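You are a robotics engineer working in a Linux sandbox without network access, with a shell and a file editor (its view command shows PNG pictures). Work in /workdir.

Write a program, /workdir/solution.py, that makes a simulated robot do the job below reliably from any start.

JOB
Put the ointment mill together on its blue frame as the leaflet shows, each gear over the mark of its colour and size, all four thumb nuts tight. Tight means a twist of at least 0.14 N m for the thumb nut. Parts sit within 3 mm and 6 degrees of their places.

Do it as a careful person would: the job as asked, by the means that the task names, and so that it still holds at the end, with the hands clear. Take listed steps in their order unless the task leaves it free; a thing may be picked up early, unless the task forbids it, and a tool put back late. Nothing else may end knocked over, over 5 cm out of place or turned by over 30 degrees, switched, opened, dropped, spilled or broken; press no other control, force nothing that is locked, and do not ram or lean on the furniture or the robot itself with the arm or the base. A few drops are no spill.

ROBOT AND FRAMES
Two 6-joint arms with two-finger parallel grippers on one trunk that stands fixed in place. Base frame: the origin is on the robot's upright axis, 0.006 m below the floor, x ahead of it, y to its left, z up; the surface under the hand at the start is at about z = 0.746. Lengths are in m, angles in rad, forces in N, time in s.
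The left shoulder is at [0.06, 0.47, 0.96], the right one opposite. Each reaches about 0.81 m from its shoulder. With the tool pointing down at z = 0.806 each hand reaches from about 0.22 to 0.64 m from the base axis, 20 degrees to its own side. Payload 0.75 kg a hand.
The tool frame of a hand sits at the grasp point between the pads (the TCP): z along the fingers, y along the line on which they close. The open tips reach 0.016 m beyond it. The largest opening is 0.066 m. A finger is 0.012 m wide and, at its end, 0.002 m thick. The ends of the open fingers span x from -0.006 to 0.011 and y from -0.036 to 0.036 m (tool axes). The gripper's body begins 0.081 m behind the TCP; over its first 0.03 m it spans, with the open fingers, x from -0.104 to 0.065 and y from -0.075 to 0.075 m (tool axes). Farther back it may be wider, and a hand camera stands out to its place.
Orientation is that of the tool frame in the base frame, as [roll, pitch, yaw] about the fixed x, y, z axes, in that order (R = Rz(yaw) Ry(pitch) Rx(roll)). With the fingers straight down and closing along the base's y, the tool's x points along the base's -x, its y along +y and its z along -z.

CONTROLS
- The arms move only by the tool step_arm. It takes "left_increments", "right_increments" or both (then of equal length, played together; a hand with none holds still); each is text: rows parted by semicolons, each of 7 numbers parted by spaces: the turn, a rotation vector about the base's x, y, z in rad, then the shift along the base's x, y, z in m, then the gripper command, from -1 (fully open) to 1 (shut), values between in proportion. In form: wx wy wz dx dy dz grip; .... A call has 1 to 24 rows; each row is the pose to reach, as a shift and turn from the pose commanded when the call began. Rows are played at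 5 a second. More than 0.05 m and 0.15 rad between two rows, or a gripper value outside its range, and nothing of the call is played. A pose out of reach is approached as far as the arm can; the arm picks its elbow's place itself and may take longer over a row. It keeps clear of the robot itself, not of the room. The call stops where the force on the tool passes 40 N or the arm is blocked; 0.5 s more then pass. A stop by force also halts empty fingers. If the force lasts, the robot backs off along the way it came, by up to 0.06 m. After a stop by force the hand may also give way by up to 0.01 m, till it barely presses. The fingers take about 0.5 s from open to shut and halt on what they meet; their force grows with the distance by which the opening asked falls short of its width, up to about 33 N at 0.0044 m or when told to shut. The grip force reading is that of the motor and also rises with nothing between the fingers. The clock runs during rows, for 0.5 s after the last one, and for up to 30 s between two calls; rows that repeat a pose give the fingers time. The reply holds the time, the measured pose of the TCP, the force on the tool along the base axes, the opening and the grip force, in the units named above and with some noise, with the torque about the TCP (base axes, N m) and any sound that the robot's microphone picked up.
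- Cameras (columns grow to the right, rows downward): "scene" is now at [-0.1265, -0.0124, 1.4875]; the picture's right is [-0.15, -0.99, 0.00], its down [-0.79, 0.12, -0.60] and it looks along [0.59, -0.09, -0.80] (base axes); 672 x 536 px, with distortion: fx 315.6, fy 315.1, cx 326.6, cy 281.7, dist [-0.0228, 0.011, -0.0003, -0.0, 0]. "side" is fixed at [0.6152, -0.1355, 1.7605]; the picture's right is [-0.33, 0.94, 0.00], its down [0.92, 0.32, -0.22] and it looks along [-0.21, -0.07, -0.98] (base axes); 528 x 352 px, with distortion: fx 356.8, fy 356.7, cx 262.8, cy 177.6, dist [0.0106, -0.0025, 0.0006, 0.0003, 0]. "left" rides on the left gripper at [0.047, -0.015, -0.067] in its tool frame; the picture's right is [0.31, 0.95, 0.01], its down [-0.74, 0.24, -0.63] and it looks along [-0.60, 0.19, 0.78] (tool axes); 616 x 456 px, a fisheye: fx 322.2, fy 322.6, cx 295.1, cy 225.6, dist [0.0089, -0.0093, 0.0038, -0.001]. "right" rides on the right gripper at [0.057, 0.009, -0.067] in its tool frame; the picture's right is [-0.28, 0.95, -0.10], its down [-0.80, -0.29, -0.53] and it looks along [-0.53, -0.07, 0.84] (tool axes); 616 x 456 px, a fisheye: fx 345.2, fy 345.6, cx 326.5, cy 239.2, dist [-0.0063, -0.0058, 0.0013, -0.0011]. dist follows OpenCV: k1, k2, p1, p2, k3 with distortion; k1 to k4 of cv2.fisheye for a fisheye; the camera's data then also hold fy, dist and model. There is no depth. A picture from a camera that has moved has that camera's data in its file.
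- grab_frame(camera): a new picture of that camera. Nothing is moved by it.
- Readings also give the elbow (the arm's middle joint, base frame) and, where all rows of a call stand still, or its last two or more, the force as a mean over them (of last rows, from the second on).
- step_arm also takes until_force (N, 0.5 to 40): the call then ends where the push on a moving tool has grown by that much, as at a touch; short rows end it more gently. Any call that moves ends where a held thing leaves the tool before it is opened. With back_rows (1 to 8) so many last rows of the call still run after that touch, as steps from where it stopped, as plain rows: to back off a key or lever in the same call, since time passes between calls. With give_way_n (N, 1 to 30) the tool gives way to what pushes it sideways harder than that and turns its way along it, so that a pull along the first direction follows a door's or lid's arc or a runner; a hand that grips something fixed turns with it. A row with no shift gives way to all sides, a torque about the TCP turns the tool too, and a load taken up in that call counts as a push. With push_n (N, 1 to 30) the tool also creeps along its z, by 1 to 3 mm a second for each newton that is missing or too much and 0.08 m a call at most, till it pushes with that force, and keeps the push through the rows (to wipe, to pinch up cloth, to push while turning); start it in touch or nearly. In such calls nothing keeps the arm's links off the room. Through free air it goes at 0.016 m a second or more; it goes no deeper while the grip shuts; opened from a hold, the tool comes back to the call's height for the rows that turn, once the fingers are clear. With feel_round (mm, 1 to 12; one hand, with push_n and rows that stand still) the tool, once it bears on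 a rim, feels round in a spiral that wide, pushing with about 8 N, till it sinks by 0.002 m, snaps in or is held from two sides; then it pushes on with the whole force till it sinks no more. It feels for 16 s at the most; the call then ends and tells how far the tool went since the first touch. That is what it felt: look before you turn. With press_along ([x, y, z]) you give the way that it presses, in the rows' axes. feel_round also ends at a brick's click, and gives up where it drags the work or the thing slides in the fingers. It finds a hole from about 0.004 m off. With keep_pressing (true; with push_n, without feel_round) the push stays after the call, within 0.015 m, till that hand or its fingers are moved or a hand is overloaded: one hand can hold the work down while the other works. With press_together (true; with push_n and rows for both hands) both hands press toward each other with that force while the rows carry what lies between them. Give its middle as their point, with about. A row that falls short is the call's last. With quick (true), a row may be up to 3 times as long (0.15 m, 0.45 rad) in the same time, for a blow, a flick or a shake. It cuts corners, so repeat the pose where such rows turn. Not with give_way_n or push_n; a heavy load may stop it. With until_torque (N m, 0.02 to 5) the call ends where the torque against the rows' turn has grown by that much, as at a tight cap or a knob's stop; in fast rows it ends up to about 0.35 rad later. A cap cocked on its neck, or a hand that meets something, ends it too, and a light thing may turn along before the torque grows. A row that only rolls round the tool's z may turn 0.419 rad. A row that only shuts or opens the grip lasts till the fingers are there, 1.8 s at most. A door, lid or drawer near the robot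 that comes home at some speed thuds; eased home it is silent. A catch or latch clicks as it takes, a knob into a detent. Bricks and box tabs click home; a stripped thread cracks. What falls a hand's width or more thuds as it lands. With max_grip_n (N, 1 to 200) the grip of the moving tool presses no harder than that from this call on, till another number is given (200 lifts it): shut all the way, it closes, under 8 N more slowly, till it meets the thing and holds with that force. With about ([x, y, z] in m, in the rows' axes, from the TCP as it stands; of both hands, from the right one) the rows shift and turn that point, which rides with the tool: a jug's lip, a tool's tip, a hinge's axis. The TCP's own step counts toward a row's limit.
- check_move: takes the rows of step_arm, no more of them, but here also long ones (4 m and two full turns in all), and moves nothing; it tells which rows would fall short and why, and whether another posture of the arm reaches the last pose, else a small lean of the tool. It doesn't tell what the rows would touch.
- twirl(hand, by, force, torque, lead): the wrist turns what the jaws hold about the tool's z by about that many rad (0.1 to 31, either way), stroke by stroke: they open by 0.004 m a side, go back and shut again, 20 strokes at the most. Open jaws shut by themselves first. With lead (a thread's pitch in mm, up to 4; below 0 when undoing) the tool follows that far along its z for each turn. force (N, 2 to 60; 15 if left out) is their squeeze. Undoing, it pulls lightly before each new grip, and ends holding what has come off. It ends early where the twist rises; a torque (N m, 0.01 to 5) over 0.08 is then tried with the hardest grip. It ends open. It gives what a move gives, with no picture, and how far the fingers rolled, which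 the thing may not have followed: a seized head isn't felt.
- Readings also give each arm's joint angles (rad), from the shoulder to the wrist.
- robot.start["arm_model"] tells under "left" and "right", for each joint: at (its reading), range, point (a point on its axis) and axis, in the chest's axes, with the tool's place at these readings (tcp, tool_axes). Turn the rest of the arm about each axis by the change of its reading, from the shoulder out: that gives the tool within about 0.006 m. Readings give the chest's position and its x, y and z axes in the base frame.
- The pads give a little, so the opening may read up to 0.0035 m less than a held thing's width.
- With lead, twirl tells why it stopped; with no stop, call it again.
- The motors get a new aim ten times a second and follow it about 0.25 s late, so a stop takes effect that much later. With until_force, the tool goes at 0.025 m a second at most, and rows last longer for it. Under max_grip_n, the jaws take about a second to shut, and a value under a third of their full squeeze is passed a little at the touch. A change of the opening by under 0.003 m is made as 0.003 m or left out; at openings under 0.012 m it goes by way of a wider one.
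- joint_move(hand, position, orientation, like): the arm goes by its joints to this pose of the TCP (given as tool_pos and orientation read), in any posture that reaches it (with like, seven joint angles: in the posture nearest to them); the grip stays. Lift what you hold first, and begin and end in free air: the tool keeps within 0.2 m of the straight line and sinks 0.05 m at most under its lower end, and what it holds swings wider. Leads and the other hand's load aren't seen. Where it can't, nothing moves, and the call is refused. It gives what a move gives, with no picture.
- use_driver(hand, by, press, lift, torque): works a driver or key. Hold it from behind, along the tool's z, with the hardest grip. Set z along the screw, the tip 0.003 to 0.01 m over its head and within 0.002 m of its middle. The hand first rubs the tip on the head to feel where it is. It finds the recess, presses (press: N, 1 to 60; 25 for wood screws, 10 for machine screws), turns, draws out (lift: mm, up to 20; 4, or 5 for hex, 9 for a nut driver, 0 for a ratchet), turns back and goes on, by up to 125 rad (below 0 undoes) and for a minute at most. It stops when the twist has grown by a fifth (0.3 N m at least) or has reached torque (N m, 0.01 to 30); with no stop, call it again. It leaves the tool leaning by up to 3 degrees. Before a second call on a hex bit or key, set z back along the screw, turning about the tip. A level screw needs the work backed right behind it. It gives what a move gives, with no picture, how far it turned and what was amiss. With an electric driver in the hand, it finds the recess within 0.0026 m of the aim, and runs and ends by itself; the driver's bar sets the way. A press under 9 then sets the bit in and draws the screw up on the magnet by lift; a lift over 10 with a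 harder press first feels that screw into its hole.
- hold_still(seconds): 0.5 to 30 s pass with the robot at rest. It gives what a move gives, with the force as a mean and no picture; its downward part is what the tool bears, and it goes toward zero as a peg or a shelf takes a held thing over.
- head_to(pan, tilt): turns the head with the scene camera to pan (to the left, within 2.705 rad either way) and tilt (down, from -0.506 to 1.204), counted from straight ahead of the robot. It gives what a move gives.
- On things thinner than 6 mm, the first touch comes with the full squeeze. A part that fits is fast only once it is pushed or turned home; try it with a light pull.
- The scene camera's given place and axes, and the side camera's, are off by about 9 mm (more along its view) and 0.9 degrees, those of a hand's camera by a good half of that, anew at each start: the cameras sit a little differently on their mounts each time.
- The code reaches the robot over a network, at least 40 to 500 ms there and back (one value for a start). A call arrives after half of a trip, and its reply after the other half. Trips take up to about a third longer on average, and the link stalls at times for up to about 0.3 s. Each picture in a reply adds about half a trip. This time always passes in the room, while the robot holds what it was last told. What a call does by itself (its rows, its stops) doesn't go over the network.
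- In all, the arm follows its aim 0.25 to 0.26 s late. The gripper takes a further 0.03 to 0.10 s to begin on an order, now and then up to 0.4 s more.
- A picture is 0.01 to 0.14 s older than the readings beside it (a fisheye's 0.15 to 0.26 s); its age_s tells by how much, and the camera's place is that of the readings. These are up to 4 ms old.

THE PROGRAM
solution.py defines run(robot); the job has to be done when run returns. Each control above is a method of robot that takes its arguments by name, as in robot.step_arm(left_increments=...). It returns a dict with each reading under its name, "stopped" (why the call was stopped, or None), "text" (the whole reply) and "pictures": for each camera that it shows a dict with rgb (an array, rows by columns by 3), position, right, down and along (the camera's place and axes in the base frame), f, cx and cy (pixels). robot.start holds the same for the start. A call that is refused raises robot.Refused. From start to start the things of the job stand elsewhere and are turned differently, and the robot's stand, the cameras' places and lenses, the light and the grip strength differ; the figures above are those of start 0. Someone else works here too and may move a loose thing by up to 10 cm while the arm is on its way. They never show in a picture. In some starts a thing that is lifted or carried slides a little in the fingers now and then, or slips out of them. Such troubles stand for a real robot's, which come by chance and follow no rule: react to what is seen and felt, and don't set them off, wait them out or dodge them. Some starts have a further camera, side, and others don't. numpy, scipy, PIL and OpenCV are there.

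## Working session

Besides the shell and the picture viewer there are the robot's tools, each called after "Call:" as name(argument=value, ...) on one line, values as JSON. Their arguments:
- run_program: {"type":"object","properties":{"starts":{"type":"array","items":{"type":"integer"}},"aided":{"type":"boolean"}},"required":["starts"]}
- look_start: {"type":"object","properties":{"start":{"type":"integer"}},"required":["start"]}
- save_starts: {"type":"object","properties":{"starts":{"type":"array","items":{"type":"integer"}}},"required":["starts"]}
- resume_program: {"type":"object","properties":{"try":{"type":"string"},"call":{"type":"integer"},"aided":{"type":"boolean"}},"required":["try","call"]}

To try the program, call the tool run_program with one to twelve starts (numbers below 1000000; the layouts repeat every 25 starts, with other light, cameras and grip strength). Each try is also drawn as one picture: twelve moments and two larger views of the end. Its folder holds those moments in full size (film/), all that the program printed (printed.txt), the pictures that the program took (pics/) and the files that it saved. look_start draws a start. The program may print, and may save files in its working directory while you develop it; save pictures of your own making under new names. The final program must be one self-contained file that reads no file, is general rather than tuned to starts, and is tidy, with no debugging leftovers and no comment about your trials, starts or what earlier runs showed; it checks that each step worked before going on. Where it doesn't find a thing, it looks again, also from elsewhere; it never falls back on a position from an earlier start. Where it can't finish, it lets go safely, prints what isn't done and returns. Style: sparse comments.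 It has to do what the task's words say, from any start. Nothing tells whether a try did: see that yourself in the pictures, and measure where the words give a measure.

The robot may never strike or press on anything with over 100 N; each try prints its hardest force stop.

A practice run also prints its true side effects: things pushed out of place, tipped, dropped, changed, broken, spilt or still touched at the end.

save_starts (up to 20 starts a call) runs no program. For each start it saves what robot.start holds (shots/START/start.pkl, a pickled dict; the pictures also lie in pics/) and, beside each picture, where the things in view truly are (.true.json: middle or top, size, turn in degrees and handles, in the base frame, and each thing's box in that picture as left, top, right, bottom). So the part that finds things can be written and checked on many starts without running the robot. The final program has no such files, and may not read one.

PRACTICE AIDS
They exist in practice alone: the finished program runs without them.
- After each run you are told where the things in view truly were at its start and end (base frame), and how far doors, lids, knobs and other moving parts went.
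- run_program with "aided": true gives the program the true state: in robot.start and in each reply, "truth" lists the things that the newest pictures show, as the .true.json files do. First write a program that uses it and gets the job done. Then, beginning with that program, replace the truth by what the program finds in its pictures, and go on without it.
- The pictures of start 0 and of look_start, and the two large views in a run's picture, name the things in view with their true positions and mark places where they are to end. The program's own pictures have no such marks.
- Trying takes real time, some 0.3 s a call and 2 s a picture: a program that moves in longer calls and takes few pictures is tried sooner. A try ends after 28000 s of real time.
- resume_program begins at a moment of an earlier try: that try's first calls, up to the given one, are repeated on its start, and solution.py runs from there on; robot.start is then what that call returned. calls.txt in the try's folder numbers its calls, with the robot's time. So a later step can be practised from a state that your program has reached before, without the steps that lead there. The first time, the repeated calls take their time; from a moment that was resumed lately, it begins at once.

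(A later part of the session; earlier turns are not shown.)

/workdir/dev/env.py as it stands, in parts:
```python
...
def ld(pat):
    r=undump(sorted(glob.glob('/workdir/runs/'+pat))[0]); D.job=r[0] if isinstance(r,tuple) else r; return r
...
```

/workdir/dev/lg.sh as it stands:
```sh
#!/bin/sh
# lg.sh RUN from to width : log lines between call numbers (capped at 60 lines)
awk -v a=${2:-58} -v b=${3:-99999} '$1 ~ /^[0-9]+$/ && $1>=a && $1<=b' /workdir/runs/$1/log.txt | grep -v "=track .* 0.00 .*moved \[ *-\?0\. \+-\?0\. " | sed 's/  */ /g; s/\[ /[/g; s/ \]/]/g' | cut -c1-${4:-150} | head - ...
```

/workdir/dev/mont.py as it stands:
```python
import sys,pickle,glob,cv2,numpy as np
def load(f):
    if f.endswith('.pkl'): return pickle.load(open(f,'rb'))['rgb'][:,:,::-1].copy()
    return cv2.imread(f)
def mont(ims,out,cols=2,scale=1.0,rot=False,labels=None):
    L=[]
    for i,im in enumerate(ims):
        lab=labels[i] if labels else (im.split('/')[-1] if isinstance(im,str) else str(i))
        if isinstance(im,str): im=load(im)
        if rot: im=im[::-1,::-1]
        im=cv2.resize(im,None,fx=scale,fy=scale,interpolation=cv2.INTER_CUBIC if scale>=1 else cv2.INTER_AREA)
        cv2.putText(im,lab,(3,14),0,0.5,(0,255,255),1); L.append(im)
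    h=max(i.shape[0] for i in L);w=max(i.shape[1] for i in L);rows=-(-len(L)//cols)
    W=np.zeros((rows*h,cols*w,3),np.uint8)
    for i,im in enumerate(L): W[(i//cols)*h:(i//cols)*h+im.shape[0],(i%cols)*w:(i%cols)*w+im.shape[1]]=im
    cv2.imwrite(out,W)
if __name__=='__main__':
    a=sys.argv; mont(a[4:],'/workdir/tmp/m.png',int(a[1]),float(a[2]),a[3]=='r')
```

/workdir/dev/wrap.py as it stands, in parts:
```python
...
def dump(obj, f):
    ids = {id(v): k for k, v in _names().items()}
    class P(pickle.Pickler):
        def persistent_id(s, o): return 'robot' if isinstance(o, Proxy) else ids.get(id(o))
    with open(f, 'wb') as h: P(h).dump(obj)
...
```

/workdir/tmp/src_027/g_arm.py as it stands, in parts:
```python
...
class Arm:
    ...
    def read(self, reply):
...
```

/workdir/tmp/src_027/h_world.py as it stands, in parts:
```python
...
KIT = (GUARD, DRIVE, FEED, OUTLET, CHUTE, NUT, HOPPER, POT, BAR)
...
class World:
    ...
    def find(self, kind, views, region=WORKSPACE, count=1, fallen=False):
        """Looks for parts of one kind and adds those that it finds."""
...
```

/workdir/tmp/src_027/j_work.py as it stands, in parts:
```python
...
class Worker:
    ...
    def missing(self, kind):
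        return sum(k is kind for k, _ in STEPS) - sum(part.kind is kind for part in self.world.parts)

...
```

```bash
cd /workdir && cat src/c_models.py
```

```text
# ---------------------------------------------------------------- the kit (mm; x right, y to the rear, z up)

def frame_shape():
    s = Shape(4.0)
    s.box((-102, 102), (-119, 119), (0, 12), "blue", 1.2)
    s.box((-53.5, 53.5), (89, 108.7), (12, 57.7), "blue", 0.9)
    teeth = ((-47, -17.6), (5.6, 19.4), (42.6, 56.4), (79.6, 108.7))
    for side in (-1, 1):
        xs = (53.5 * side, 70.2 * side)
        s.box(xs, (-47, 108.7), (12, 70), "blue", 0.9)
        for i, (a, b) in enumerate(teeth):
            s.prism(xs, [(a, 70), (b, 70), (a, 86), (b, 86), (a + 2 * (i > 0), 88.1), (b - 2 * (i < 3), 88.1)],
                    "blue", 0.9)
        for end in (-1, 1):
            s.drum((62 * side, 31 + 69 * end, 88), (62 * side, 31 + 69 * end, 134), 2.9, "steel", 0.8)
            s.drum((87 * side, 31 + 74 * end, 12), (87 * side, 31 + 74 * end, 22), 3, "steel", 0.8)
        s.drum((12 * side, -43, 12), (12 * side, -43, 22), 3, "steel", 0.8)
        s.patch((73.8 * side, 96.3 * side), (-34.3, 96.1), 12.2)
    for side, y, half in ((1, -6, 12), (1, 31, 20.8), (-1, 31, 11), (-1, 68, 22)):
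        s.patch((76.2 * side, 93.9 * side), (y - half, y + half), 12.2)
    s.patch((-97.3, -34.8), (-107.6, -87.1), 12.2)
    s.ring((0, -87.4, 16.6), EZ, 26.4)
    s.ring((0, -87.4, 16.6), EZ, 28.8, 0.5)
    return s.finish()


def roller_shape(red, green):
    s = Shape()
    s.drum((-52.2, 0, 0), (52.2, 0, 0), 18.1, "white", 1.8)
    for side, radius, paint in ((-1, red, "red"), (1, green, "green")):
        s.box((54.3 * side, 69.9 * side), (-10.9, 10.9), (-12.2, 12.2), "brass", 0.3)
        s.box((54.6 * side, 69.7 * side), (-5.9, 5.9), (12.2, 30), "brass", 0.3)
        if radius:
            s.drum((78 * side, 0, 0), (86 * side, 0, 0), radius, paint, weight=0.5)
    return s.finish()


def cradle_shape():
    s = Shape(5.0)
    s.box((-72, 72), (-90, 90), (0, 6), "brass")
    for side in (-1, 1):
        s.box((54 * side, 70 * side), (-88, 88), (6, 24), "brass")
    return s.finish(2)


def bar_shape():
    s = Shape()
    s.box((-9, 9), (-80, 80), (0, 11.9), "steel", 0.3)
    s.drum((0, 18.5, 11.9), (0, 18.5, 21), 2.6, "steel", 0.8)
    for y in (-69, 69):
        s.ring((0, y, 11.9), EZ, 3.2, 1.5)
    return s.finish(2)


def guard_shape():
    s = Shape(4.0)
    s.box((7.8, 11), (-66, 66), (0, 98), "yellow", 1)
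    s.box((-11, 11), (-82, 82), (98, 101), "yellow", 1)
    for end in (-1, 1):
        s.box((-11, 11), (66 * end, 82 * end), (0, 98), "yellow", 1)
    s.box((3.2, 8.8), (-21.7, 21.7), (101, 121), "yellow", 1)
    return s.finish(2)


def hopper_shape():
    s = Shape()
    corners = ((1, 1), (1, -1), (-1, -1), (-1, 1))
    for i in range(4):
        s.block([(a * (x - wall), b * (y - wall), z) for a, b in (corners[i], corners[i - 1])
                 for x, y, z in ((44, 8.1, 0), (50, 23, 42)) for wall in (0, 2.1)], "steel")
    for side in (-1, 1):
        s.box((46.2 * side, 71 * side), (-9.8, 9.8), (18.2, 21.5), "steel")
        s.ring((62 * side, 0, 21.5), EZ, 3.6)
    return s.finish(2)


def chute_shape():
    s = Shape()
    s.box((-21.9, 21.9), (-8.8, 8.8), (0, 42.5), "black", 0.5)
    ends = ((18.6, -28, 41), (48.6, 16, 61.3))
    s.block([(side * x, y, z - d) for x, y, z in ends for side in (-1, 1) for d in (0, 3.3)], "steel")
    for side in (-1, 1):
        s.block([(side * (x - w), y, z + d) for x, y, z in ends for w in (0, 2.6) for d in (0, 11.9)], "steel")
    return s.finish()


def pot_shape():
    s = Shape()
    s.drum((0, 0, 0), (0, 0, 32.1), 25, "steel")
    s.ring((0, 0, 32.1), EZ, 22.2)
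    return s.finish(99)


def nut_shape():
    s = Shape(2.0)
    s.drum((0, 0, 5), (0, 0, 16.2), 13, "black", 2.2)
    s.drum((0, 0, 0), (0, 0, 5), 7.4, "black", rims=(True, False))
    s.ring((0, 0, 16.2), EZ, 2.9)
    s.ring((0, 0, 0), -EZ, 2.9)
    return s.finish(99)


# ---------------------------------------------------------------- the hand (mm, tool axes)

WEDGE = np.array([(-1.5, 0, 15.7), (8.4, 0, 15.7), (8.4, 1.6, 15.7), (-1.5, 1.6, 15.7),
                  (-14.3, 3.4, -21.6), (16, 3.4, -21.6), (16, 17.5, -21.6), (-14.3, 17.5, -21.6)])


def finger_shape(side):
    s = Shape(1.5, creases=0.0)
    knee = [(x, y, -44) for x in (-22, 22) for y in (5.3, 27)]
    root = [(x, y, z) for x, z in ((-24, -50), (30, -49), (34, -58), (-24, -81), (28, -81)) for y in (5.3, 34)]
    for corners in (WEDGE, np.vstack([WEDGE[4:], knee]), np.vstack([knee, root])):
        s.block(corners * [1, side, 1], "black")
    s.finish()
    s.weight = s.weight * (s.centre[:, 2] > -20 * MM)
    return s


def palm_shape():
    s = Shape(8.0)
    s.box((-32, 32), (-75, 75), (-108, -81), "black")
    s.box((-106, -32), (-26, 26), (-142, -93), "black")
    s.box((32, 70), (-30, 30), (-100, -62), "black")
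    s.box((-35, 35), (-35, 35), (-230, -108), "black")
    return s.finish()


def link_shape():
    s = Shape(20.0)
    s.box((-32, 32), (-32, 32), (-320, 0), "black")
    return s.finish()


def stand_shape():
    s = Shape(200.0)
    s.box((0, 172), (-560, 560), (740, 835), "black")
    return s.finish()


TIP = WEDGE[:2].mean(0) * MM
FINGERS = {side: finger_shape(side) for side in (-1, 1)}
PALM, LINK, STAND = palm_shape(), link_shape(), stand_shape()


# ---------------------------------------------------------------- how each part is held and where it goes

Grasp = namedtuple("Grasp", "R point back width play cost")
LEANS = range(-56, 57, 8)


class Kind:
    """A sort of part. It fits its place in `turns` attitudes, meets it `entry` above it and comes in by `gate`."""

    def __init__(self, name, shape, holds, turns=1, entry=0.0, gate=(0, 0, 0), weight=1.0):
        self.name, self.shape, self.grasps, self.turns, self.weight = name, shape, list(holds), turns, weight
        self.entry, self.gate = entry * MM, np.array(gate) * MM
        self.symmetries = [flat_pose(0, 0, 0, 2 * np.pi * i / turns) for i in range(turns)]
        self.attitudes, self.leanings, self.rescues = [np.eye(3)], [], []

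    def topples(self, falls, *holds, leans=()):
        """Notes how it can lie or lean when fallen (by how many degrees, toward which side) and how it is held then."""
        for attitudes, angles in ((self.attitudes, falls), (self.leanings, leans)):
            attitudes += [rot(rot(EZ * side * DEG) @ EY * tilt * DEG) for tilt, side in sorted(angles)]
        self.rescues = list(itertools.chain(*holds))


def grasps(point, across, into, width, play, leans, cost=0.0, tip=TIP):
    """Holds with the fingertips down to `point`, closing along `across` and leaning about that line."""
    for lean, flip in itertools.product(np.array(leans) * DEG, (1, -1)):
        y, z = flip * across, rot(across * lean) @ into
        R = np.c_[np.cross(y, z), y, z]
        yield Grasp(R, np.array(point) * MM, R @ tip + into * 5 * MM * abs(np.sin(lean)), width * MM, play * MM, cost)


def all_round(centre, across, depth, width, play, cost=0.0):
    """Holds from every side, closing along `across`, with the fingertips `depth` past the centre."""
    for angle in np.arange(0, 360, 15) * DEG:
        into = rot(across * angle) @ unit(np.cross(across, EZ if abs(across[2]) < 0.5 else EX))
        yield from grasps(centre + depth * into, across, into, width, play, [0], cost)


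def diameters(height, depth, width, play):
    return [all_round(EZ * height, rot(EZ * yaw * DEG) @ EX, depth, width, play) for yaw in range(0, 180, 20)]


def roller_grasps(places=(-15, 0, 15), rolls=range(-42, 43, 7)):
    for x, roll in itertools.product(places, rolls):
        R = rot(EX * roll * DEG)
        yield from grasps(x * EX - 7 * R[:, 2], R[:, 1], -R[:, 2], 36.2, 9, range(-40, 41, 10), abs(x) / 30)


def round_grasps(height, width, play, tip):
    for yaw in range(0, 180, 20):
        yield from grasps(EZ * height, rot(EZ * yaw * DEG) @ EX, -EZ, width, play, range(-40, 41, 10), tip=tip)


def chute_grasps():
    for side, along in itertools.product((-1, 1), (0.35, 0.5, 0.65)):
        point, across = (side * (17.3 + 30 * along), -28 + 44 * along, 44.1 + 20.3 * along), unit((44, -30 * side, 0))
        into = unit(np.cross((30 * side, 44, 20.3), across))
        yield from grasps(point, across, into, 2.2, 11, range(-50, 51, 10), 2 * (0.65 - along))


def stud_grasps():
    """Holds on the two front studs that leave room for the other hand."""
    for side, yaw, lean in itertools.product((-1, 1), range(0, 180, 15), LEANS):
        across, depth = rot(EZ * yaw * DEG) @ EY, min(0.026, 0.03 * np.cos(lean * DEG))
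        for grasp in grasps((62 * side, -38, 119), across, -EZ, 5.8, 26, [lean], abs(across[0]), TIP - depth * EZ):
            if (side * (PALM.corners @ grasp.R[0] + grasp.point[0] - grasp.back[0])).min() > 0.028:
                yield grasp


def line_grasps(points, across, width, play, costs):
    return [grasp for point, cost in zip(points, costs)
            for grasp in grasps(point, across, -EZ, width, play, LEANS, cost)]


def roller_kind(name, red, green):
    kind = Kind(name, roller_shape(red, green), roller_grasps(), 1, 24, (0, 0, 38), 13.0)
    kind.topples(itertools.product((25, 50, 85, 115), (-90, 90)), roller_grasps([0], range(50, 311, 10)))
    return kind


FRAME = Kind("frame", frame_shape(), stud_grasps())
DRIVE = roller_kind("drive roller", 12.9, 22.7)
FEED = roller_kind("feed roller", 24.2, 0)
OUTLET = roller_kind("outlet roller", 0, 14.2)
POT = Kind("pot", pot_shape(), round_grasps(15, 50, 16, TIP), 18, 5, (0, -3, 20))
CHUTE = Kind("chute", chute_shape(), chute_grasps(), 1, 10, (0, -4, 26))
GUARD = Kind("guard", guard_shape(), line_grasps([(6, 0, 104)], EX, 5.6, 20, [0]), 1, 10, (12, 0, 26))
BAR = Kind("clamp bar", bar_shape(), line_grasps([(0, y, 2.5) for y in (0, -20, 20)], EX, 18, 12, (0, 1, 1)), 1, 22,
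           (0, 0, 38))
NUT = Kind("thumb nut", nut_shape(), round_grasps(3, 26, 14, TIP * EZ), 18, 3.7, (0, 0, 19))
HOPPER = Kind("hopper", hopper_shape(), line_grasps([(0, 0, 27)], EY, 46, 18, [0]), 2, 9, (0, 0, 32))
POT.topples([(90, 0), (180, 0)], *diameters(16, 6, 50, 16))
NUT.topples([(45, 0), (90, 0), (180, 0)], *diameters(10.4, 2, 26, 14))
BAR.topples([(45, 0), (45, 180), (90, 0), (90, 180), (175, -90)], all_round((0, 0, 6), EZ, 0, 11.9, 10))
GUARD.topples([(90, 0), (90, 180)], all_round((6, 0, 112), EY, 2, 43.4, 12),
              leans=itertools.product((12, 28, 50, 74), (0, 180)))
HOPPER.topples([(70, -90), (70, 90), (180, 90)],
               *(all_round((47.8 * side, 0, 35), unit((7, 0, -side)), 4, 2.1, 12) for side in (-1, 1)),
               *(all_round((61 * side, 0, 19.9), EZ, 5, 3.3, 12, 1) for side in (-1, 1)))
CHUTE.topples([(63, -90), (80, -30), (80, -150), (83, 90), (155, -90)], all_round((0, 0, 22), EX, 5, 43.8, 14),
              all_round((0, 0, 20), EY, 5, 17.6, 14), all_round((0, 11, 57.4), unit((0, -20.3, 44)), 3, 3, 10, 1))
ROLLERS = (DRIVE, FEED, OUTLET)
CRADLE, CRADLE_HEIGHT = cradle_shape(), 36 * MM
THREAD, PITCH, TIGHT = 6.3 * MM, 1.0 * MM, 0.205

# The leaflet's steps: a part, and where it is set on the frame (x, y, z in mm, turn in degrees).
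STEPS = [(DRIVE, (0, 31, 82, 0)), (FEED, (0, 68, 82, 0)), (OUTLET, (0, -6, 82, 0)),
         (POT, (0, -87.4, 12, 0)), (CHUTE, (0, -43, 12, 0)),
         (GUARD, (-87, 31, 12, 180)), (GUARD, (87, 31, 12, 0)),
         (BAR, (-62, 31, 112, 0)), (BAR, (62, 31, 112, 0)),
         *[(NUT, (x, y, 130.3, 0)) for y in (100, -38) for x in (62, -62)],
         (HOPPER, (0, 49.5, 105.7, 0))]
```

```bash
cd /workdir && cat dev/env.py; dev/lg.sh 027_start208 440 524 170 400 | grep -v "=settle" | uniq -c | head -50; grep "=find" runs/027_start208/log.txt | sed 's/  */ /g'; ls runs/027_start208/st | tail -5
```

```text
import os; os.environ['OMP_NUM_THREADS']=os.environ['OPENBLAS_NUM_THREADS']='1'
exec(open('/workdir/dev/off.py').read()); exec(compile(open('/workdir/dev/wrap.py').read(),'/workdir/dev/wrap.py','exec'))
def ld(pat):
    r=undump(sorted(glob.glob('/workdir/runs/'+pat))[0]); D.job=r[0] if isinstance(r,tuple) else r; return r
if not os.environ.get('V'): D.out=open(os.devnull,'w')
      1  444 715 =set_grip right 0.00 5.30
      1  447 718 =track guard 0.75 ['0.85/45'] moved [0.2 -0.1 -0.3 -0. -0.2 -0.1] 
      1  447 718 fit_in guard (87,31,12,0)
      1  449 726 =travel right [335.3 -133.2 901.]@-1 [-3.3 0.2 2.6 -0.5 1.3 -0.]
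      1  449 726 =vantage left [443.5 46.5 959.6]@-120
      1  450 729 =travel left [443.5 46.5 959.6]@-120 [-6. 4.4 4.2 1.2 1.1 -0.2]
      1  453 730 =follow_mill True ['0.79/1143'] [-0.7 -1.8 0.3 -0.1 0.1 0.2] [1. -1. 0.5 -0. -0. 0.2] 
      1  453 730 =track guard 0.80 ['0.82/231'] moved [-1.3 0.2 0.6 0. 0.6 -0.2] 
      1  453 730 insert guard . (right,left)
      1  457 734 =follow_mill True ['0.80/1048'] [0.2 0.1 -0.1 -0. 0. -0.] [0.1 0.1 0.1 0. 0. 0.] 
      1  457 734 =track guard 0.77 ['0.79/215'] moved [-0.1 0. -0. -0. 0. -0.] 
      1  468 747 =sink 6 [-0.4 0.5 -0.1 -0.3 0.5 0.] Fz 5.80
      1  471 748 =follow_mill True ['0.81/946'] [-0.2 0.1 -0.4 -0. 0.1 0.] [0.1 0. -0. 0. 0. 0.] 
      1  471 748 =track guard 0.78 ['0.81/201'] moved [0.5 -0.2 -0.1 -0.1 -0.3 -0.1] 
      1  471 748 misfit guard 0.15 [-0.2 0.3 0.1 -0.2 -0.4 -0.1]
      1  471 748 release guard frame [335.8 -115.7 756.8]@-92
      1  473 751 =set_grip right 24.55 24.40
      1  477 754 =follow_mill True ['0.81/1185'] [-0.2 -0.1 0. -0.1 0. 0.] [-0. 0. 0.1 0. 0. 0.] 
      1  477 754 =track guard 0.79 ['0.80/261'] moved [0.4 0.2 -0.1 0.2 0.1 -0.2] 
      1  477 754 misfit guard 0.16 [-0.1 0.4 -0.1 -0.1 0.1 -0.2]
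      1  477 754 install clamp bar (-62,31,112,0)
      1  477 754 search_table clamp bar
      1  477 754 misfit clamp bar 137.36 [248.6 251.6 -111.5 0. -0. 6.6]
      1  477 754 =best_carry clamp bar <right c1.2 lean16 drop0>
      1  477 754 =best_carry clamp bar None
      1  477 754 pick clamp bar <right c1.2 lean16 drop0>
      1  477 754 reach_for clamp bar <right c1.2 lean16 drop0>
      1  478 759 =travel right [583.2 -224.3 814.4]@5 [-4.5 -1.3 4.1 -0.6 1.9 -0.3]
      1  480 760 =track clamp bar 0.71 ['0.74/130', 'p1.00', '0.69/128', 'p1.00'] moved [1.7 0.7 -1.4 -0.1 0.1 -0.2] 
      1  484 764 =track clamp bar 0.65 ['0.68/126', 'p1.00', '0.63/124', 'p1.00'] moved [0.2 -0.1 -0.2 -0. 0. -0.1] 
      1  489 771 =set_grip right 0.00 17.10
      1  492 773 =track clamp bar 0.77 ['0.82/94'] moved [-1.1 0.1 0.1 1. -0.3 0.2] 
      1  492 773 fit_in clamp bar (-62,31,112,0)
      1  493 778 =travel left [330. 450. 1060.]@0 [0.8 -0.5 -0.8 -0. 0.7 -0.4]
      1  495 786 =travel right [340.3 32.1 914.5]@-9 [-5.8 -3.7 3.3 -0.8 1.6 0.2]
      1  495 786 =vantage left [421.8 223. 1002.5]@-167
      1  496 790 =travel left [421.8 223. 1002.5]@-167 [-1.8 1.3 1. 0.7 0.8 0.2]
      1  499 792 =follow_mill True ['0.78/1501'] [-0.7 -0. -0.3 -0. 0. 0.1] [-0.8 0.5 -0.2 0. 0.1 0.] 
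      1  499 792 =track clamp bar 0.83 ['0.85/272'] moved [-0.4 0.1 0.4 -0.2 0.2 -0.1] 
      1  499 792 insert clamp bar . (right,left)
      1  503 796 =follow_mill True ['0.78/1344'] [0.1 -0. -0.1 -0. -0. -0.1] [0. 0.2 -0. -0. 0. -0.] 
      1  503 796 =track clamp bar 0.81 ['0.83/273'] moved [-0.1 0. 0.1 -0.1 -0. -0.] 
      1  514 810 =sink 9 [0.4 0.5 0.3 -0. 0.5 -0.1] Fz 4.50
      1  517 811 =follow_mill True ['0.79/1048'] [-0.2 -0. -0.3 -0. -0. -0.] [-0. 0. 0.1 -0. -0. 0.] 
      1  517 811 =track clamp bar 0.74 ['0.76/234'] moved [-0.2 0. -0. 0.2 -0.2 0.1] 
      1  517 811 misfit clamp bar 0.36 [-0.5 0.5 0.6 -0.3 0.2 0.1]
      1  517 811 release clamp bar frame [339.8 32.4 856.2]@-92
      1  519 814 =set_grip right 28.84 29.10
      1  523 818 =follow_mill True ['0.78/1400'] [-0. -0.4 0.3 -0.1 0. 0.] [0. 0.1 0.1 -0. -0. 0.] 
      1  523 818 =track clamp bar 0.78 ['0.79/301'] moved [0.6 0.5 0.2 0.1 -0.2 0.] 
 58 105 =find guard [ 601.6 -284.3 744.6]@-76 [ 686.2 -355.1 744.5]@82
 58 105 =find drive roller [641.3 218.8 780.8]@-91
 58 105 =find feed roller [519.4 215.9 780.9]@-91
 58 105 =find outlet roller [580.3 214.8 780.9]@-91
 58 105 =find chute [ 445.3 -193.6 744.6]@4
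 58 105 =find thumb nut [410.1 238.9 744.6]@-0 [316.2 118.6 744.6]@-0 [353.8 173.7 744.6]@-0 [349.5 285.4 744.6]@-0
 58 105 =find hopper [ 423.8 -300.2 744.6]@57
 58 105 =find pot [422.8 134.6 744.6]@-0
 58 105 =find clamp bar [ 584.2 -224.2 744.5]@-85 [ 719.6 -147.8 744.7]@1
 299 490 =find chute [ 396.2 -176.2 744.6]@8
0523_follow_mill.pkl
0523_relay.pkl
0523_track.pkl
0524_best_carry.pkl
0524_relay.pkl
```

```bash
cd /workdir && grep -E "^ *58 .*(clamp bar)" runs/027_start208/log.txt | sed 's/  */ /g' | cut -c1-150; ls runs/027_start208/raw | head -30; ls runs/027_start208/ov | head -50; cat dev/refind.py; sed -n 1,200p src/f_fit.py
```

```text
 58 105 =track clamp bar 0.38 ['0.38/634', 'p1.00', '0.38/645', 'p1.00'] moved [ 2.6 1.2 -0.1 -0. 0. -0.8] 
 58 105 =track clamp bar 0.79 ['0.76/694', 'p0.89', '0.80/696', 'p0.85'] moved [ -0.9 1.5 -0.3 -0. -0. -177.6] 
 58 105 =track clamp bar 0.36 ['0.36/689', 'p0.90', '0.36/703', 'p0.88'] moved [ 1.5 -0.3 0.2 0. -0. -0.8] 
 58 105 =track clamp bar 0.33 ['0.34/607', 'p0.96', '0.33/602', 'p0.99'] moved [ 1.1 -0.4 0.2 0. -0. -0.8] 
 58 105 =track clamp bar 0.54 ['0.55/717', 'p1.00', '0.55/722', 'p1.00'] moved [ 1.1 3.6 0.1 0. -0. 0.9] 
 58 105 =track clamp bar 0.35 ['0.35/572', 'p0.99', '0.35/572', 'p0.95'] moved [ -2.8 3.3 0.1 0. 0. 179.3] 
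 58 105 =track clamp bar 0.34 ['0.34/710', 'p0.86', '0.34/710', 'p0.84'] moved [-2.2 1. 0.1 0. -0. -0.8] 
 58 105 =track clamp bar 0.36 ['0.36/620', 'p1.00', '0.36/630', 'p1.00'] moved [ 1.1 20.6 0.2 0. 0. 179.2] 
 58 105 =track clamp bar 0.53 ['0.54/683', 'p0.99', '0.53/678', 'p0.97'] moved [-1.5 0.1 0.3 -0. -0. 0.7] 
 58 105 =track clamp bar 0.39 ['0.40/653', 'p1.00', '0.38/665', 'p1.00'] moved [-0.9 3. -0.2 0. 0. 0.8] 
 58 105 =track clamp bar 0.32 ['0.32/551', 'p1.00', '0.31/549', 'p1.00'] moved [-1. 1.1 0.3 0. -0. -0.8] 
 58 105 =track clamp bar 0.56 ['0.57/672', 'p0.98', '0.55/669', 'p0.99'] moved [-0.8 -4.6 0.2 -0. -0. 1.1] 
 58 105 =track clamp bar 0.34 ['0.34/674', 'p0.95', '0.34/673', 'p0.90'] moved [ 2.7 4.2 0.3 0. 0. 179.2] 
 58 105 =track clamp bar 0.60 ['0.61/583', 'p0.93', '0.59/565', 'p0.85'] moved [-0.5 -2.9 -0.1 -0. -0. 2.3] 
 58 105 =track clamp bar 0.79 ['0.76/689', 'p0.89', '0.80/690', 'p0.85'] moved [ 19. 1.5 -0.3 -0. -0. -177.6] 
 58 105 =find clamp bar [ 584.2 -224.2 744.5]@-85 [ 719.6 -147.8 744.7]@1
 58 105 search_table clamp bar
0007_scene.png
0007_scene.truth
0010_left.png
0010_left.truth
0013_left.png
0013_left.truth
0016_left.png
0016_left.truth
0019_left.png
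0019_left.truth
0022_left.png
0022_left.truth
0025_left.png
0025_left.truth
0028_left.png
0028_left.truth
0031_left.png
0031_left.truth
0035_right.png
0035_right.truth
0038_right.png
0038_right.truth
0041_right.png
0041_right.truth
0044_right.png
0044_right.truth
0048_right.png
0048_right.truth
0051_right.png
0051_right.truth
0007_scene.jpg
0010_left.jpg
0013_left.jpg
0016_left.jpg
0019_left.jpg
0022_left.jpg
0025_left.jpg
0028_left.jpg
0031_left.jpg
0035_right.jpg
0038_right.jpg
0041_right.jpg
0044_right.jpg
0048_right.jpg
0051_right.jpg
0054_right.jpg
0057_right.jpg
0061_left.jpg
0064_left.jpg
0074_right.jpg
0077_right.jpg
0098_left.jpg
0099_right.jpg
0103_left.jpg
0106_left.jpg
0114_left.jpg
0122_left.jpg
0123_right.jpg
0127_left.jpg
0128_right.jpg
0146_left.jpg
0147_right.jpg
0152_left.jpg
0153_right.jpg
0157_left.jpg
0161_left.jpg
0169_left.jpg
0174_left.jpg
0175_right.jpg
0180_left.jpg
0181_right.jpg
0188_left.jpg
0189_right.jpg
0194_left.jpg
0195_right.jpg
0199_left.jpg
0202_left.jpg
0210_left.jpg
0215_left.jpg
0216_right.jpg
# offline: redo the first search after a loss.  refind.py RUN/st/NNNN kind
exec(open('/workdir/dev/env.py').read())
for pat in sys.argv[1:]:
    job,a,k=ld(pat+'_find.pkl'); w=job.world; w.__dict__.setdefault('last_seen',{}); kind,views,reg=a[:3]; t=time.time()
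    D.truth=sum((pickle.load(open(v.meta['file'][:-4]+'.truth','rb')) for v in views),[])
    before=w.parts[:]; w.review(views,np.mean(reg,1)); print(pat,'forgot',[p.name for p in before if p not in w.parts])
    ft=w.fallen_trials
    def f(*a):
        r=ft(*a); print(*['   %.2f %s'%(s,true_of(Part(a[0],w,T))) for s,T in r],sep='\n'); return r
    w.fallen_trials=f
    for kd in filter(job.missing,KIT):
        for p in w.find(kd,views,reg,job.missing(kd),True): print(' found',p.name,true_of(p))
    for p in w.loose(kind):
        S=w.seat_pose([s for k,s in STEPS if k is kind][0]); print(' ',told(p.T),told(job.plan.best_carry(p,[S])),told(job.plan.relay(p,S,np.inf)))
    print('cpu',round(time.time()-t))
# ---------------------------------------------------------------- fitting bodies to pictures

class Sighting:
    """The edges of one body in one view, and how they move with the unknowns."""

    def __init__(self, belief, root, view, body, others):
        solid = body.solid()
        hiding = [other.solid() for other in others + view.blockers if other is not body]
        points, self.normals, self.weights = view.refresh().edges(solid, hiding)
        self.view, self.pixels = view, view.project(points)
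        self.slopes = view.slopes(points, solid.T[:3, 3])
        self.across = (self.slopes * self.normals[..., None]).sum(1)
        motion = belief.matrix(body.twists()) - belief.matrix(view.camera.twists())
        self.motion = np.vstack([motion, belief.matrix([(body.scale, np.eye(1) / solid.scale)])]) @ root
        middle = points.mean(0) if len(points) else solid.middle
        blur = 0.1 * MM + 0.0005 * norm(middle - view.eye)
        floor = np.zeros((7, 7))
        floor[:6, :6] = twist_matrix(pose(middle)) * np.repeat([blur, blur / body.shape.reach], 3)
        floor[:, 6] = np.r_[solid.T[:3, 3] - middle, 0, 0, 0, 1] * blur / body.shape.reach
        self.floor = floor @ floor.T


def align(sightings, rng):
    """Searches the range that the belief allows for the step that lays the edges on those of the pictures."""
    picks = [rng.permutation(len(s.pixels))[:220] for s in sightings]
    moves = [(s.slopes[p] @ s.motion) for s, p in zip(sightings, picks)]
    stacked = np.concatenate(moves)
    _, sizes, axes = np.linalg.svd(stacked.reshape(-1, stacked.shape[2]), full_matrices=False)
    sizes = sizes / np.sqrt(len(stacked))
    axes, sizes = axes[sizes > 0.7], sizes[sizes > 0.7]
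    if not len(sizes) or sizes[0] < 1.5:
        return np.zeros(stacked.shape[2])
    moves = [m @ axes.T for m in moves]

    def merit(steps, width):
        total = 0
        for s, p, m in zip(sightings, picks, moves):
            cells = s.view.cell(s.pixels[p] + np.einsum("pak,nk->npa", m, steps, optimize=True))
            distances = np.float32(s.view.distances[(bin_of(s.normals[p]), *cells)])
            total = total + 1 / (1 + (distances / width) ** 2) @ s.weights[p]
        return total / len(stacked) - 0.004 * (steps ** 2).sum(1)

    steps = np.vstack([np.zeros(len(sizes)), 1.3 * rng.normal(size=(2500, len(sizes)))])
    for width in np.geomspace(max(2.0, sizes[0] / 4), 1.2, 7):
        best = steps[np.argsort(-merit(steps, width))[:40]]
        scatter = rng.normal(size=(800, len(sizes))) * np.minimum(0.6 * width / sizes, 0.6)
        steps = np.vstack([best, np.tile(best, (20, 1)) + scatter])
    return best[0] @ axes


def match(sightings, moved, span, widths):
    """Least squares on the nearest edges; gives the step, its information and the share of edges that agree."""
    found = [s.view.steps(s.pixels, s.normals, span) for s in sightings]
    own = [np.zeros(7) for _ in sightings]
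    for width in np.repeat(widths, 2):
        information, pull, terms, shares = np.eye(len(moved)), -moved, [], []
        for s, (offsets, strengths), twist in zip(sightings, found, own):
            fits = strengths * np.exp(-0.5 * ((offsets - (s.across @ twist)[:, None]) / width) ** 2)
            weights = s.weights * fits.max(1)
            weighted = s.across.T * weights * 0.3 / width ** 2
            h, c = weighted @ s.across, weighted @ offsets[np.arange(len(fits)), fits.argmax(1)]
            soften = np.linalg.inv(np.eye(7) + h @ s.floor)
            terms.append((soften @ h, soften @ c))
            information = information + s.motion.T @ terms[-1][0] @ s.motion
            pull = pull + s.motion.T @ terms[-1][1]
            shares.append(weights.sum())
        step = np.linalg.solve(information, pull)
        own = [s.motion @ step + s.floor @ (c - h @ s.motion @ step) for s, (h, c) in zip(sightings, terms)]
    return step, information, sum(shares) / sum(s.weights.sum() for s in sightings)


def fit(belief, pairs, others=(), search=True):
    """Updates the belief from (view, body) pairs; gives the share of edges that agree and how many there are."""
    root, moved = belief.root(), np.zeros(len(belief.owners))
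    for span, widths in [(0, None)] * search + [(7, (3, 2, 1.4)), (4, (1.4, 1.0))]:
        sightings = [Sighting(belief, root, view, body, list(others)) for view, body in pairs]
        sightings = [s for s in sightings if s.weights.sum() > 8]
        if not sightings:
            return 0.0, 0.0
        if widths is None:
            step = align(sightings, np.random.default_rng(0))
        else:
            step, information, share = match(sightings, moved, span, widths)
        belief.nudge(root @ step)
        moved = moved + step
    cov = root @ np.linalg.solve(information, root.T)
    belief.cov = (cov + cov.T) / 2
    return share, sum(s.weights.sum() for s in sightings)


def paint_share(views, body, others):
    """How well the colours agree, for the paint that agrees least."""
    solid, hits, counts = body.solid(), np.zeros(len(PAINTS)), np.zeros(len(PAINTS))
    for view in views:
        points, paints = body.shape.surface(solid.local(view.refresh().eye))
        points = solid.world(points)
        seen = view.sees(points, [other.solid() for other in others + view.blockers if other is not body])
        np.add.at(hits, paints, seen * view.paints[(paints, *view.cell(view.project(points)))])
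        np.add.at(counts, paints, seen)
    return min(((hits + 2) / (counts + 2))[PAINTS.index(paint)] for paint in body.shape.paints
               if paint != "steel" or set(body.shape.paints) == {"steel"})


TILE, CELLS = 0.14, 29
OFFSETS = np.array(list(itertools.product(np.linspace(-1, 1, CELLS), repeat=2)))
KNOTS = np.array(list(itertools.product((-1, 0, 1), (-1, 0, 1), (0,))))
BLEND = np.prod([np.where(k == 0, 1 - u * u, u * (u + k) / 2)
                 for u, k in zip(OFFSETS.T[..., None], KNOTS.T)], 0).astype(np.float32)


def tile_merit(view, evidence, solid):
    """How well the picture bears out the solid at each cell of the tile around it."""
    points, normals, weights = view.edges(solid, framed=False)
    every = slice(None, None, len(points) // 70 + 1)
    spots, paints = solid.shape.surface(solid.local(view.eye))
    points = np.vstack([points[every], solid.world(spots[::2])])
    layers = np.r_[bin_of(normals[every]), BINS + paints[::2]]
    weights = np.r_[weights[every] / weights[every].sum(), np.full(len(spots[::2]), 0.35 / len(spots[::2]))]
    knots = view.project(points + KNOTS[:, None] * TILE / 2).astype(np.float32) + np.float32(0.5)
    columns, rows = (np.clip(BLEND @ knots[..., i], 0, int(view.size[i]) - 1).astype(np.int32) for i in (0, 1))
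    return np.float32(evidence.take((layers * view.size[1] + rows) * view.size[0] + columns)) @ np.float32(weights)


def best_first(scored):
    return sorted(scored, key=lambda entry: -entry[0])


def distinct(scored, apart, lever=0.0):
    """The best of the scored poses that lie so far apart; a turn counts as the way of a point at `lever`."""
    kept = []
    for score, T in best_first(scored)[:80]:
        if all(norm(gap(T, known) * np.repeat([1, lever], 3)) > apart for _, known in kept):
            kept.append((score, T))
    return kept


def scan(views, body, rest, region, others):
    """The merits and poses, turned from `rest` about the upright, at which the body shows best on the table."""
    others = [other.solid() for other in others if other is not body]
    hiding = [others + [b.solid() for b in view.refresh().blockers] for view in views]
    arc = 2 * np.pi / (body.shape.folds if abs(rest[2, 2]) > 0.99 else 1)
    count = int(arc * norm(apply(rest, body.shape.corners)[:, :2]).max() / (7 * MM)) + 1
    wanted = [PAINTS.index(paint) for paint in set(body.shape.paints)]
    evidence, peaks = {}, []
    for x, y in itertools.product(*(np.arange(low + TILE / 2, high + TILE / 2 - MM, TILE) for low, high in region)):
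        height = apply(rest, body.shape.middle)[2]
        probes = np.c_[OFFSETS[::4] * (TILE / 2 + 0.7 * body.shape.reach) + (x, y), np.full(len(OFFSETS[::4]), height)]
        seen = [view.sees(probes, solids) for view, solids in zip(views, hiding)]
        worth = [s.mean() ** 2 / max(0.3, norm(view.eye - (x, y, height))) for view, s in zip(views, seen)]
        chosen = [i for i in np.argsort(worth)[::-1][:3] if seen[i].mean() > 0.15]
        shown = [views[i].paints[(slice(None), *views[i].cell(views[i].project(probes[seen[i]])))] for i in chosen]
        if not chosen or not np.hstack(shown)[wanted].any(1).all():
            continue
        for i in chosen:
            if i not in evidence:
                evidence[i] = views[i].evidence(hiding[i], np.clip(0.7 / (views[i].eye[2] - height), 1.2, 4))
        yaws = np.arange(count) * arc / count
        merits = np.array([np.mean([tile_merit(views[i], evidence[i], body.solid(flat_pose(x, y, 0, yaw) @ rest))
                                    for i in chosen], 0) for yaw in yaws])
        best = merits.max(0).reshape(CELLS, CELLS)
        for cell in np.flatnonzero(best == cv2.dilate(best, np.ones((5, 5), np.uint8))):
            T = flat_pose(*(OFFSETS[cell] * TILE / 2 + (x, y)), 0, yaws[merits[:, cell].argmax()]) @ rest
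            peaks.append((best.flat[cell], T))
    return distinct(peaks, 0.018)
```

```bash
cd /workdir && python3 dev/mont.py 3 0.7 n runs/027_start208/raw/{0007_scene,0035_right,0041_right,0048_right,0054_right,0057_right}.png; cat dev/wrap.py
```

```text
# ======== development wrapper: logging, overlays, checkpoints
import pickle, time, os, re, io, traceback, functools
np.set_printoptions(precision=1, suppress=True, linewidth=220)
_G = globals()
class D:
    n = 0; t = 0.0; depth = 0; truth = {}; job = None; out = None; pending = []; live = False; shares = []
def _names():
    N = {k: v for k, v in _G.items() if isinstance(v, (Shape, Kind)) or (isinstance(v, type) and v.__module__ == Shape.__module__)}
    N.update({k + '.shape': v.shape for k, v in list(N.items()) if isinstance(v, Kind)}); N.update({'F%d' % k: v for k, v in FINGERS.items()})
    return N
def dump(obj, f):
    ids = {id(v): k for k, v in _names().items()}
    class P(pickle.Pickler):
        def persistent_id(s, o): return 'robot' if isinstance(o, Proxy) else ids.get(id(o))
    with open(f, 'wb') as h: P(h).dump(obj)
def undump(f, robot=None):
    N = _names(); N['robot'] = robot
    class U(pickle.Unpickler):
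        def persistent_load(s, k): return N[k]
    return U(open(f, 'rb')).load()
_vi = View.__init__
def _vinit(s, picture, camera, blockers=()):
    _vi(s, picture, camera, blockers); s.meta = {k: v for k, v in picture.items() if k != 'rgb'}
    if D.live: D.pending.append(s)
def _vset(s, d):
    _vi(s, dict(d['meta'], rgb=cv2.imread(d['meta']['file'])[:, :, ::-1]), Node(None, d['T'])); s.__dict__.update(d)
def _vcopy(s):
    v = object.__new__(View); v.__dict__.update(s.__dict__); return v
View.__init__ = _vinit; View.__setstate__ = _vset; View.__copy__ = _vcopy
View.__getstate__ = lambda s: {k: getattr(s, k) for k in ('meta', 'camera', 'blockers', 'T')}
def L(*a):
    line_ = '%4d %5.0f ' % (D.n, D.t) + ' ' * D.depth + ' '.join(('%.2f' % x if isinstance(x, float) else str(x)) for x in a)
    if D.out: D.out.write(line_ + '\n'); D.out.flush()
    else: print(line_)
class Proxy:
    def __init__(s, r): s.r = r; s.start = r.start; s.Refused = r.Refused
    def __getattr__(s, name):
        def f(**kw):
            D.n += 1; rep = getattr(s.r, name)(**kw); D.t = rep.get('time_s', D.t)
            extra = ' | '.join(l for l in rep.get('text', '').split('\n') if l and not re.match(r'(left|right|chest|head|time_s|stops so far)[_ :]', l))[:300]
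            if extra and name != 'grab_frame': L('!!', name, extra)
            if name == 'grab_frame':
                p = rep['pictures'][kw['camera']]; p['file'] = os.path.abspath('raw/%04d_%s.png' % (D.n, kw['camera']))
                cv2.imwrite(p['file'], np.ascontiguousarray(p['rgb'][:, :, ::-1])); D.truth = rep.get('truth', []); pickle.dump(D.truth, open(p['file'][:-4] + '.truth', 'wb'))
            else:
                D.calls.write('%d %s %s\n' % (D.n, name, ' '.join('%s %s F%s tz%.2f q6 %.2f o%.1f/%.0f' % (h[0], np.array(rep[h + '_tool_pos']) * 1e3, np.array(rep[h + '_wrist_force']), rep[h + '_ft_torque'][2], rep[h + '_joint angles'][6], rep[h + '_opening'] * 1e3, rep[h + '_finger_force']) for h in HANDS if h + '_increments' in kw or kw.get('hand') == h) + ' '.join(' d%s' % (np.array(v.split(';')[-1].split(), float) * 1e3) for k, v in kw.items() if 'incr' in k))); D.calls.flush()
            return rep
        return f
def draw(v, bodies, sc=1.5):
    v.refresh(); al = list(bodies) + v.blockers
    im = cv2.resize(v.rgb[:, :, ::-1], None, fx=sc, fy=sc, interpolation=cv2.INTER_CUBIC); im = (255 * (im / 255.) ** 0.75).astype(np.uint8)
    for b in list(bodies) + v.blockers[:2]:
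        col = (0, 255, 0) if any(a.load is b for a in D.job.arms) else (255, 0, 255)
        for p in v.project(v.edges(b.solid(), [o.solid() for o in al if o is not b])[0]):
            cv2.circle(im, tuple(np.rint(((p + .5) * sc - .5) * 8).astype(int).tolist()), 6, col, -1, cv2.LINE_AA, 3)
    return im[::-1, ::-1].copy() if v.fisheye else im
def flush():
    for v in D.pending:
        if D.job.world.frame: cv2.imwrite(v.meta['file'].replace('raw/', 'ov/').replace('.png', '.jpg'), draw(v, D.job.world.bodies))
    D.pending = []
def told(x):
    if isinstance(x, Carry): return '<%s c%.1f lean%.0f drop%.0f>' % (x.arm.name, x.cost, np.arccos(np.clip(-x.grasp.R[2, 2], -1, 1)) / DEG, x.drop * 1e3)
    if isinstance(x, (Arm, Body, Kind)): return x.name
    if isinstance(x, np.ndarray) and x.shape == (4, 4): return '%s@%.0f' % (x[:3, 3] * 1e3, yaw_of(x) / DEG)
    if isinstance(x, (float, np.floating)): return '%.4f' % x
    if isinstance(x, (bool, np.bool_, int, str, Exception)) or x is None: return str(x)
    if isinstance(x, (list, tuple)) and len(x) < 5: return '(' + ','.join(told(y) for y in x) + ')'
    return '.'
def trace(cls, name, enter=True, after=None, save=False, ov=False):
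    if not hasattr(cls, name): return
    f = getattr(cls, name)
    @functools.wraps(f)
    def g(s, *a, **k):
        if enter: L(name, *[told(x) for x in a])
        if save and D.live: dump((D.job, a, k), 'st/%04d_%s.pkl' % (D.n, name))
        ctx = after(s, *a, **k) if after else None
        if ctx: next(ctx)
        D.depth += 1; t = time.process_time()
        try: r = f(s, *a, **k)
        except Trouble as e:
            if not hasattr(e, 'told'): L('TROUBLE', name, e); e.told = 1
            raise
        finally:
            D.depth -= 1
            if ov and D.live: flush()
        if ctx: L('=' + name, *ctx.send(r))
        if time.process_time() - t > 6 and cls in (Planner, World): L('slow', name, time.process_time() - t)
        return r
    setattr(cls, name, g)
def mmdeg(e): return np.r_[e[:3] * 1e3, e[3:] / DEG]
def true_of(part):
    C = [o for o in D.truth if o['name'].endswith(part.name)]
    if not C: return ''
    m = part.solid().middle; o = min(C, key=lambda o: norm(m - o['centre'])); return 'vs truth %s yaw %.0f/%.0f tilt %.0f/%s' % ((m - o['centre']) * 1e3, yaw_of(part.T) / DEG, o['yaw'], tilt_of(part.T) / DEG, o['tilt'])
def a_settle(s, rider, target, *a, **k):
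    n = D.n; r = yield; yield r, D.n - n, mmdeg(gap(rider.T, target)), 'b', np.rint(s.bias * 1e3).astype(int), 'q3 %.2f' % s.q[2]
def a_track(s, part, views, *a, **k):
    T = inv(views[0].camera.T) @ part.T; D.shares = []; r = yield; C = views[0].camera.T
    yield part.name, float(r), D.shares, 'moved', mmdeg(gap(part.T, C @ T)), true_of(part)
def a_mill(s, views, *a, **k):
    F = s.world.frame; T = [inv(v.camera.T) @ F.T @ pose((0, .03, .08)) for v in views]; D.shares = []; r = yield
    yield r, D.shares, *[mmdeg(gap(F.T @ pose((0, .03, .08)), v.camera.T @ t)) for v, t in zip(views, T)], true_of(F)
_sink = Handler.sink
def _sink2(arm, target, *a):
    n = D.n; r = _sink(arm, target, *a); L('=sink', D.n - n, mmdeg(gap(arm.load.T, target)), 'Fz', arm.force[2]); return r
Handler.sink = staticmethod(_sink2)
def a_ret(s, *a, **k):
    r = yield; yield [told(x) for x in a[:1]] + [told(r)]
def a_travel(s, arm, goal):
    r = yield; yield arm.name, told(goal), mmdeg(gap(arm.hand.T, goal))
def a_grip(s, opening):
    r = yield; yield s.name, opening * 1e3, s.opening * 1e3
def a_find(s, kind, *a, **k):
    r = yield; yield [kind.name] + [true_of(p) or told(p.T) for p in r]
_fit, _ps = fit, paint_share
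def fit(*a, **k):
    r = _fit(*a, **k); D.shares.append('%.2f/%d' % r); return r
def paint_share(*a, **k):
    r = _ps(*a, **k); D.shares.append('p%.2f' % r); return r
_mf = Handler.misfit
def _misfit(part, target):
    r = _mf(part, target); L('misfit', part.name, float(r), mmdeg(gap(inv(target) @ part.T, np.eye(4)))); return r
Handler.misfit = staticmethod(_misfit)
trace(Arm, 'settle', False, a_settle); trace(Arm, 'set_grip', False, a_grip); trace(World, 'track', False, a_track, save=True); trace(World, 'find', False, a_find, save=True)
trace(Worker, 'follow_mill', False, a_mill, save=True); trace(Worker, 'travel', False, a_travel)
trace(Worker, 'calibrate', save=True); trace(Worker, 'follow_load', False, ov=True)
for n_ in ('best_carry', 'ferry', 'relay', 'vantage', 'frame_track'): trace(Planner, n_, False, a_ret, save=True)
for n_ in 'survey search_table reach_for pick insert screw_down regain regain_frame let_go withdraw release set_down fit_in slide put_aside bring_rollers return_cradle bring_frame install recover tighten shift_cradle relocate inspect'.split(): trace(Assembly, n_, ov=True)
trace(Assembly, 'sight', False, ov=True)
def checkpoint(job, tag):
    job.rig.call('hold_still', seconds=0.5); dump(job, 'ck_%04d_%s.pkl' % (D.n, tag)); L('CHECKPOINT', tag)
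_run = _G.get('run')
_ai, _ap = Assembly.__init__, Assembly.persist
def _ainit(s, robot): D.job = s; _ai(s, robot)
def _persist(s, step, *a, **k):
    n = D.n; r = _ap(s, step, *a, **k)
    if D.live and D.n > n: dump(s, 'ck_%04d_%s.pkl' % (D.n, step.__name__ + (str(STEPS.index(a)) if a else '')))
    return r
Assembly.__init__, Assembly.persist = _ainit, _persist
def run(robot):
    for d in ('raw', 'ov', 'st'): os.makedirs(d, exist_ok=True)
    D.out, D.calls, D.live = open('log.txt', 'w'), open('moves.txt', 'w'), True; D.truth = robot.start.get('truth', [])
    D.start = int(re.findall(r'start(\d+)', os.getcwd())[-1]); t0 = time.time()
    try: scenario(Proxy(robot))
    except Exception: s = traceback.format_exc(); L(s); print(s[-90:])
    try: flush(); dump(D.job, 'end.pkl')
    except Exception: pass
    print('calls', D.n, 'wall', round(time.time() - t0), 'cpu', round(time.process_time()), 'MB', __import__('resource').getrusage(0).ru_maxrss // 1024)
def resume(robot, pat):
    import glob
    f = sorted(glob.glob('/workdir/runs/' + pat))[0]; D.job = job = undump(f, robot); D.n = int(re.findall(r'ck_(\d+)', f)[0]); return job
```

View /workdir/tmp/m.png

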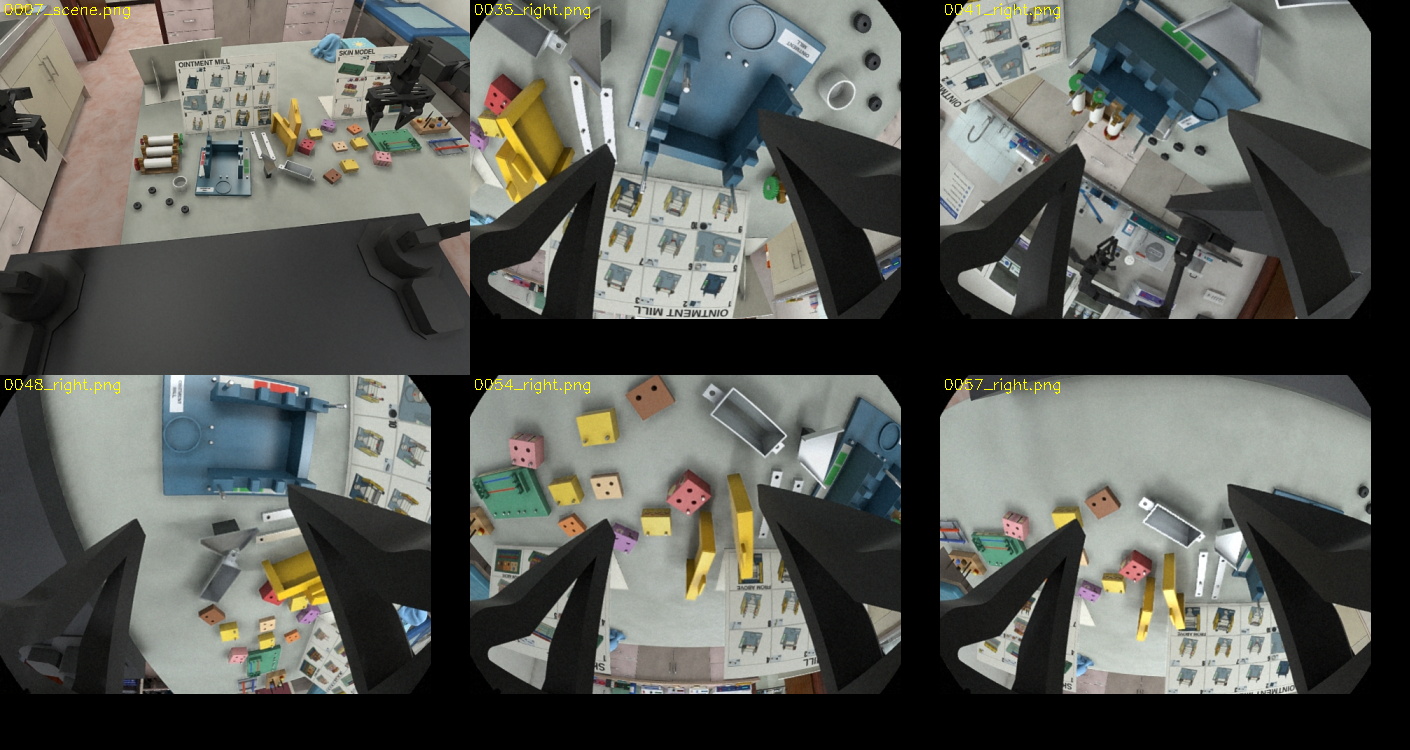

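```bash
cd /workdir && cat > dev/surv.py <<'EOF'
# offline: redo the survey's search and print true / false scores.  surv.py RUN...
exec(open('/workdir/dev/env.py').read())
for run_ in sys.argv[1:]:
    try: job,a,k=ld(run_+'/st/00[56]?_find.pkl')
    except Exception as e: print(run_,'ERR',e); continue
    w=job.world; w.__dict__.setdefault('last_seen',{}); w.__dict__.setdefault('slots',[]); views=a[1]; w.parts=[]; t=time.time(); out={}
    ut=w.upright_trials
    def f(kind,*a):
        r=ut(kind,*a); out[kind.name]=[(s,T) for s,T in r]; return r
    w.upright_trials=f
    for kd in KIT: w.find(kd,views,count=job.missing(kd))
    pickle.dump((out,[(p.name,p.T) for p in w.parts]),open('/workdir/tmp/surv_%s.pkl'%run_,'wb'))
    print(run_,len(w.parts),'cpu',round(time.time()-t),flush=True)
EOF
ls runs | grep -E "^02[3-7]" | tr '\n' ' '; ls runs/023_start0/raw | head -3; df -h /workdir | tail -1
R=$(ls runs | grep -E "^02[3467]"); A=$(echo "$R" | awk 'NR%2==0'); B=$(echo "$R" | awk 'NR%2==1')
(python3 dev/surv.py $A > tmp/sA.txt 2>&1 &) ; (python3 dev/surv.py $B > tmp/sB.txt 2>&1 &) ; sleep 100; cat tmp/sA.txt tmp/sB.txt
```

```text
023_start0 023_start1 023_start11 023_start15 023_start2 023_start3 023_start5 023_start9 024_start16 024_start17 024_start18 024_start19 024_start20 024_start21 024_start23 024_start24 025_start1 025_start12 025_start20 025_start23 025_start6 025_start8 026_start1 026_start11 026_start17 026_start18 026_start2 026_start20 026_start23 026_start24 027_start203 027_start204 027_start205 027_start206 027_start207 027_start208 027_start209 027_start210 0007_scene.png
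0007_scene.truth
0010_left.png
/dev/vda        252G   12G   70G  15% /
023_start1 14 cpu 44
023_start15 14 cpu 47
023_start0 14 cpu 45
023_start11 14 cpu 47
```

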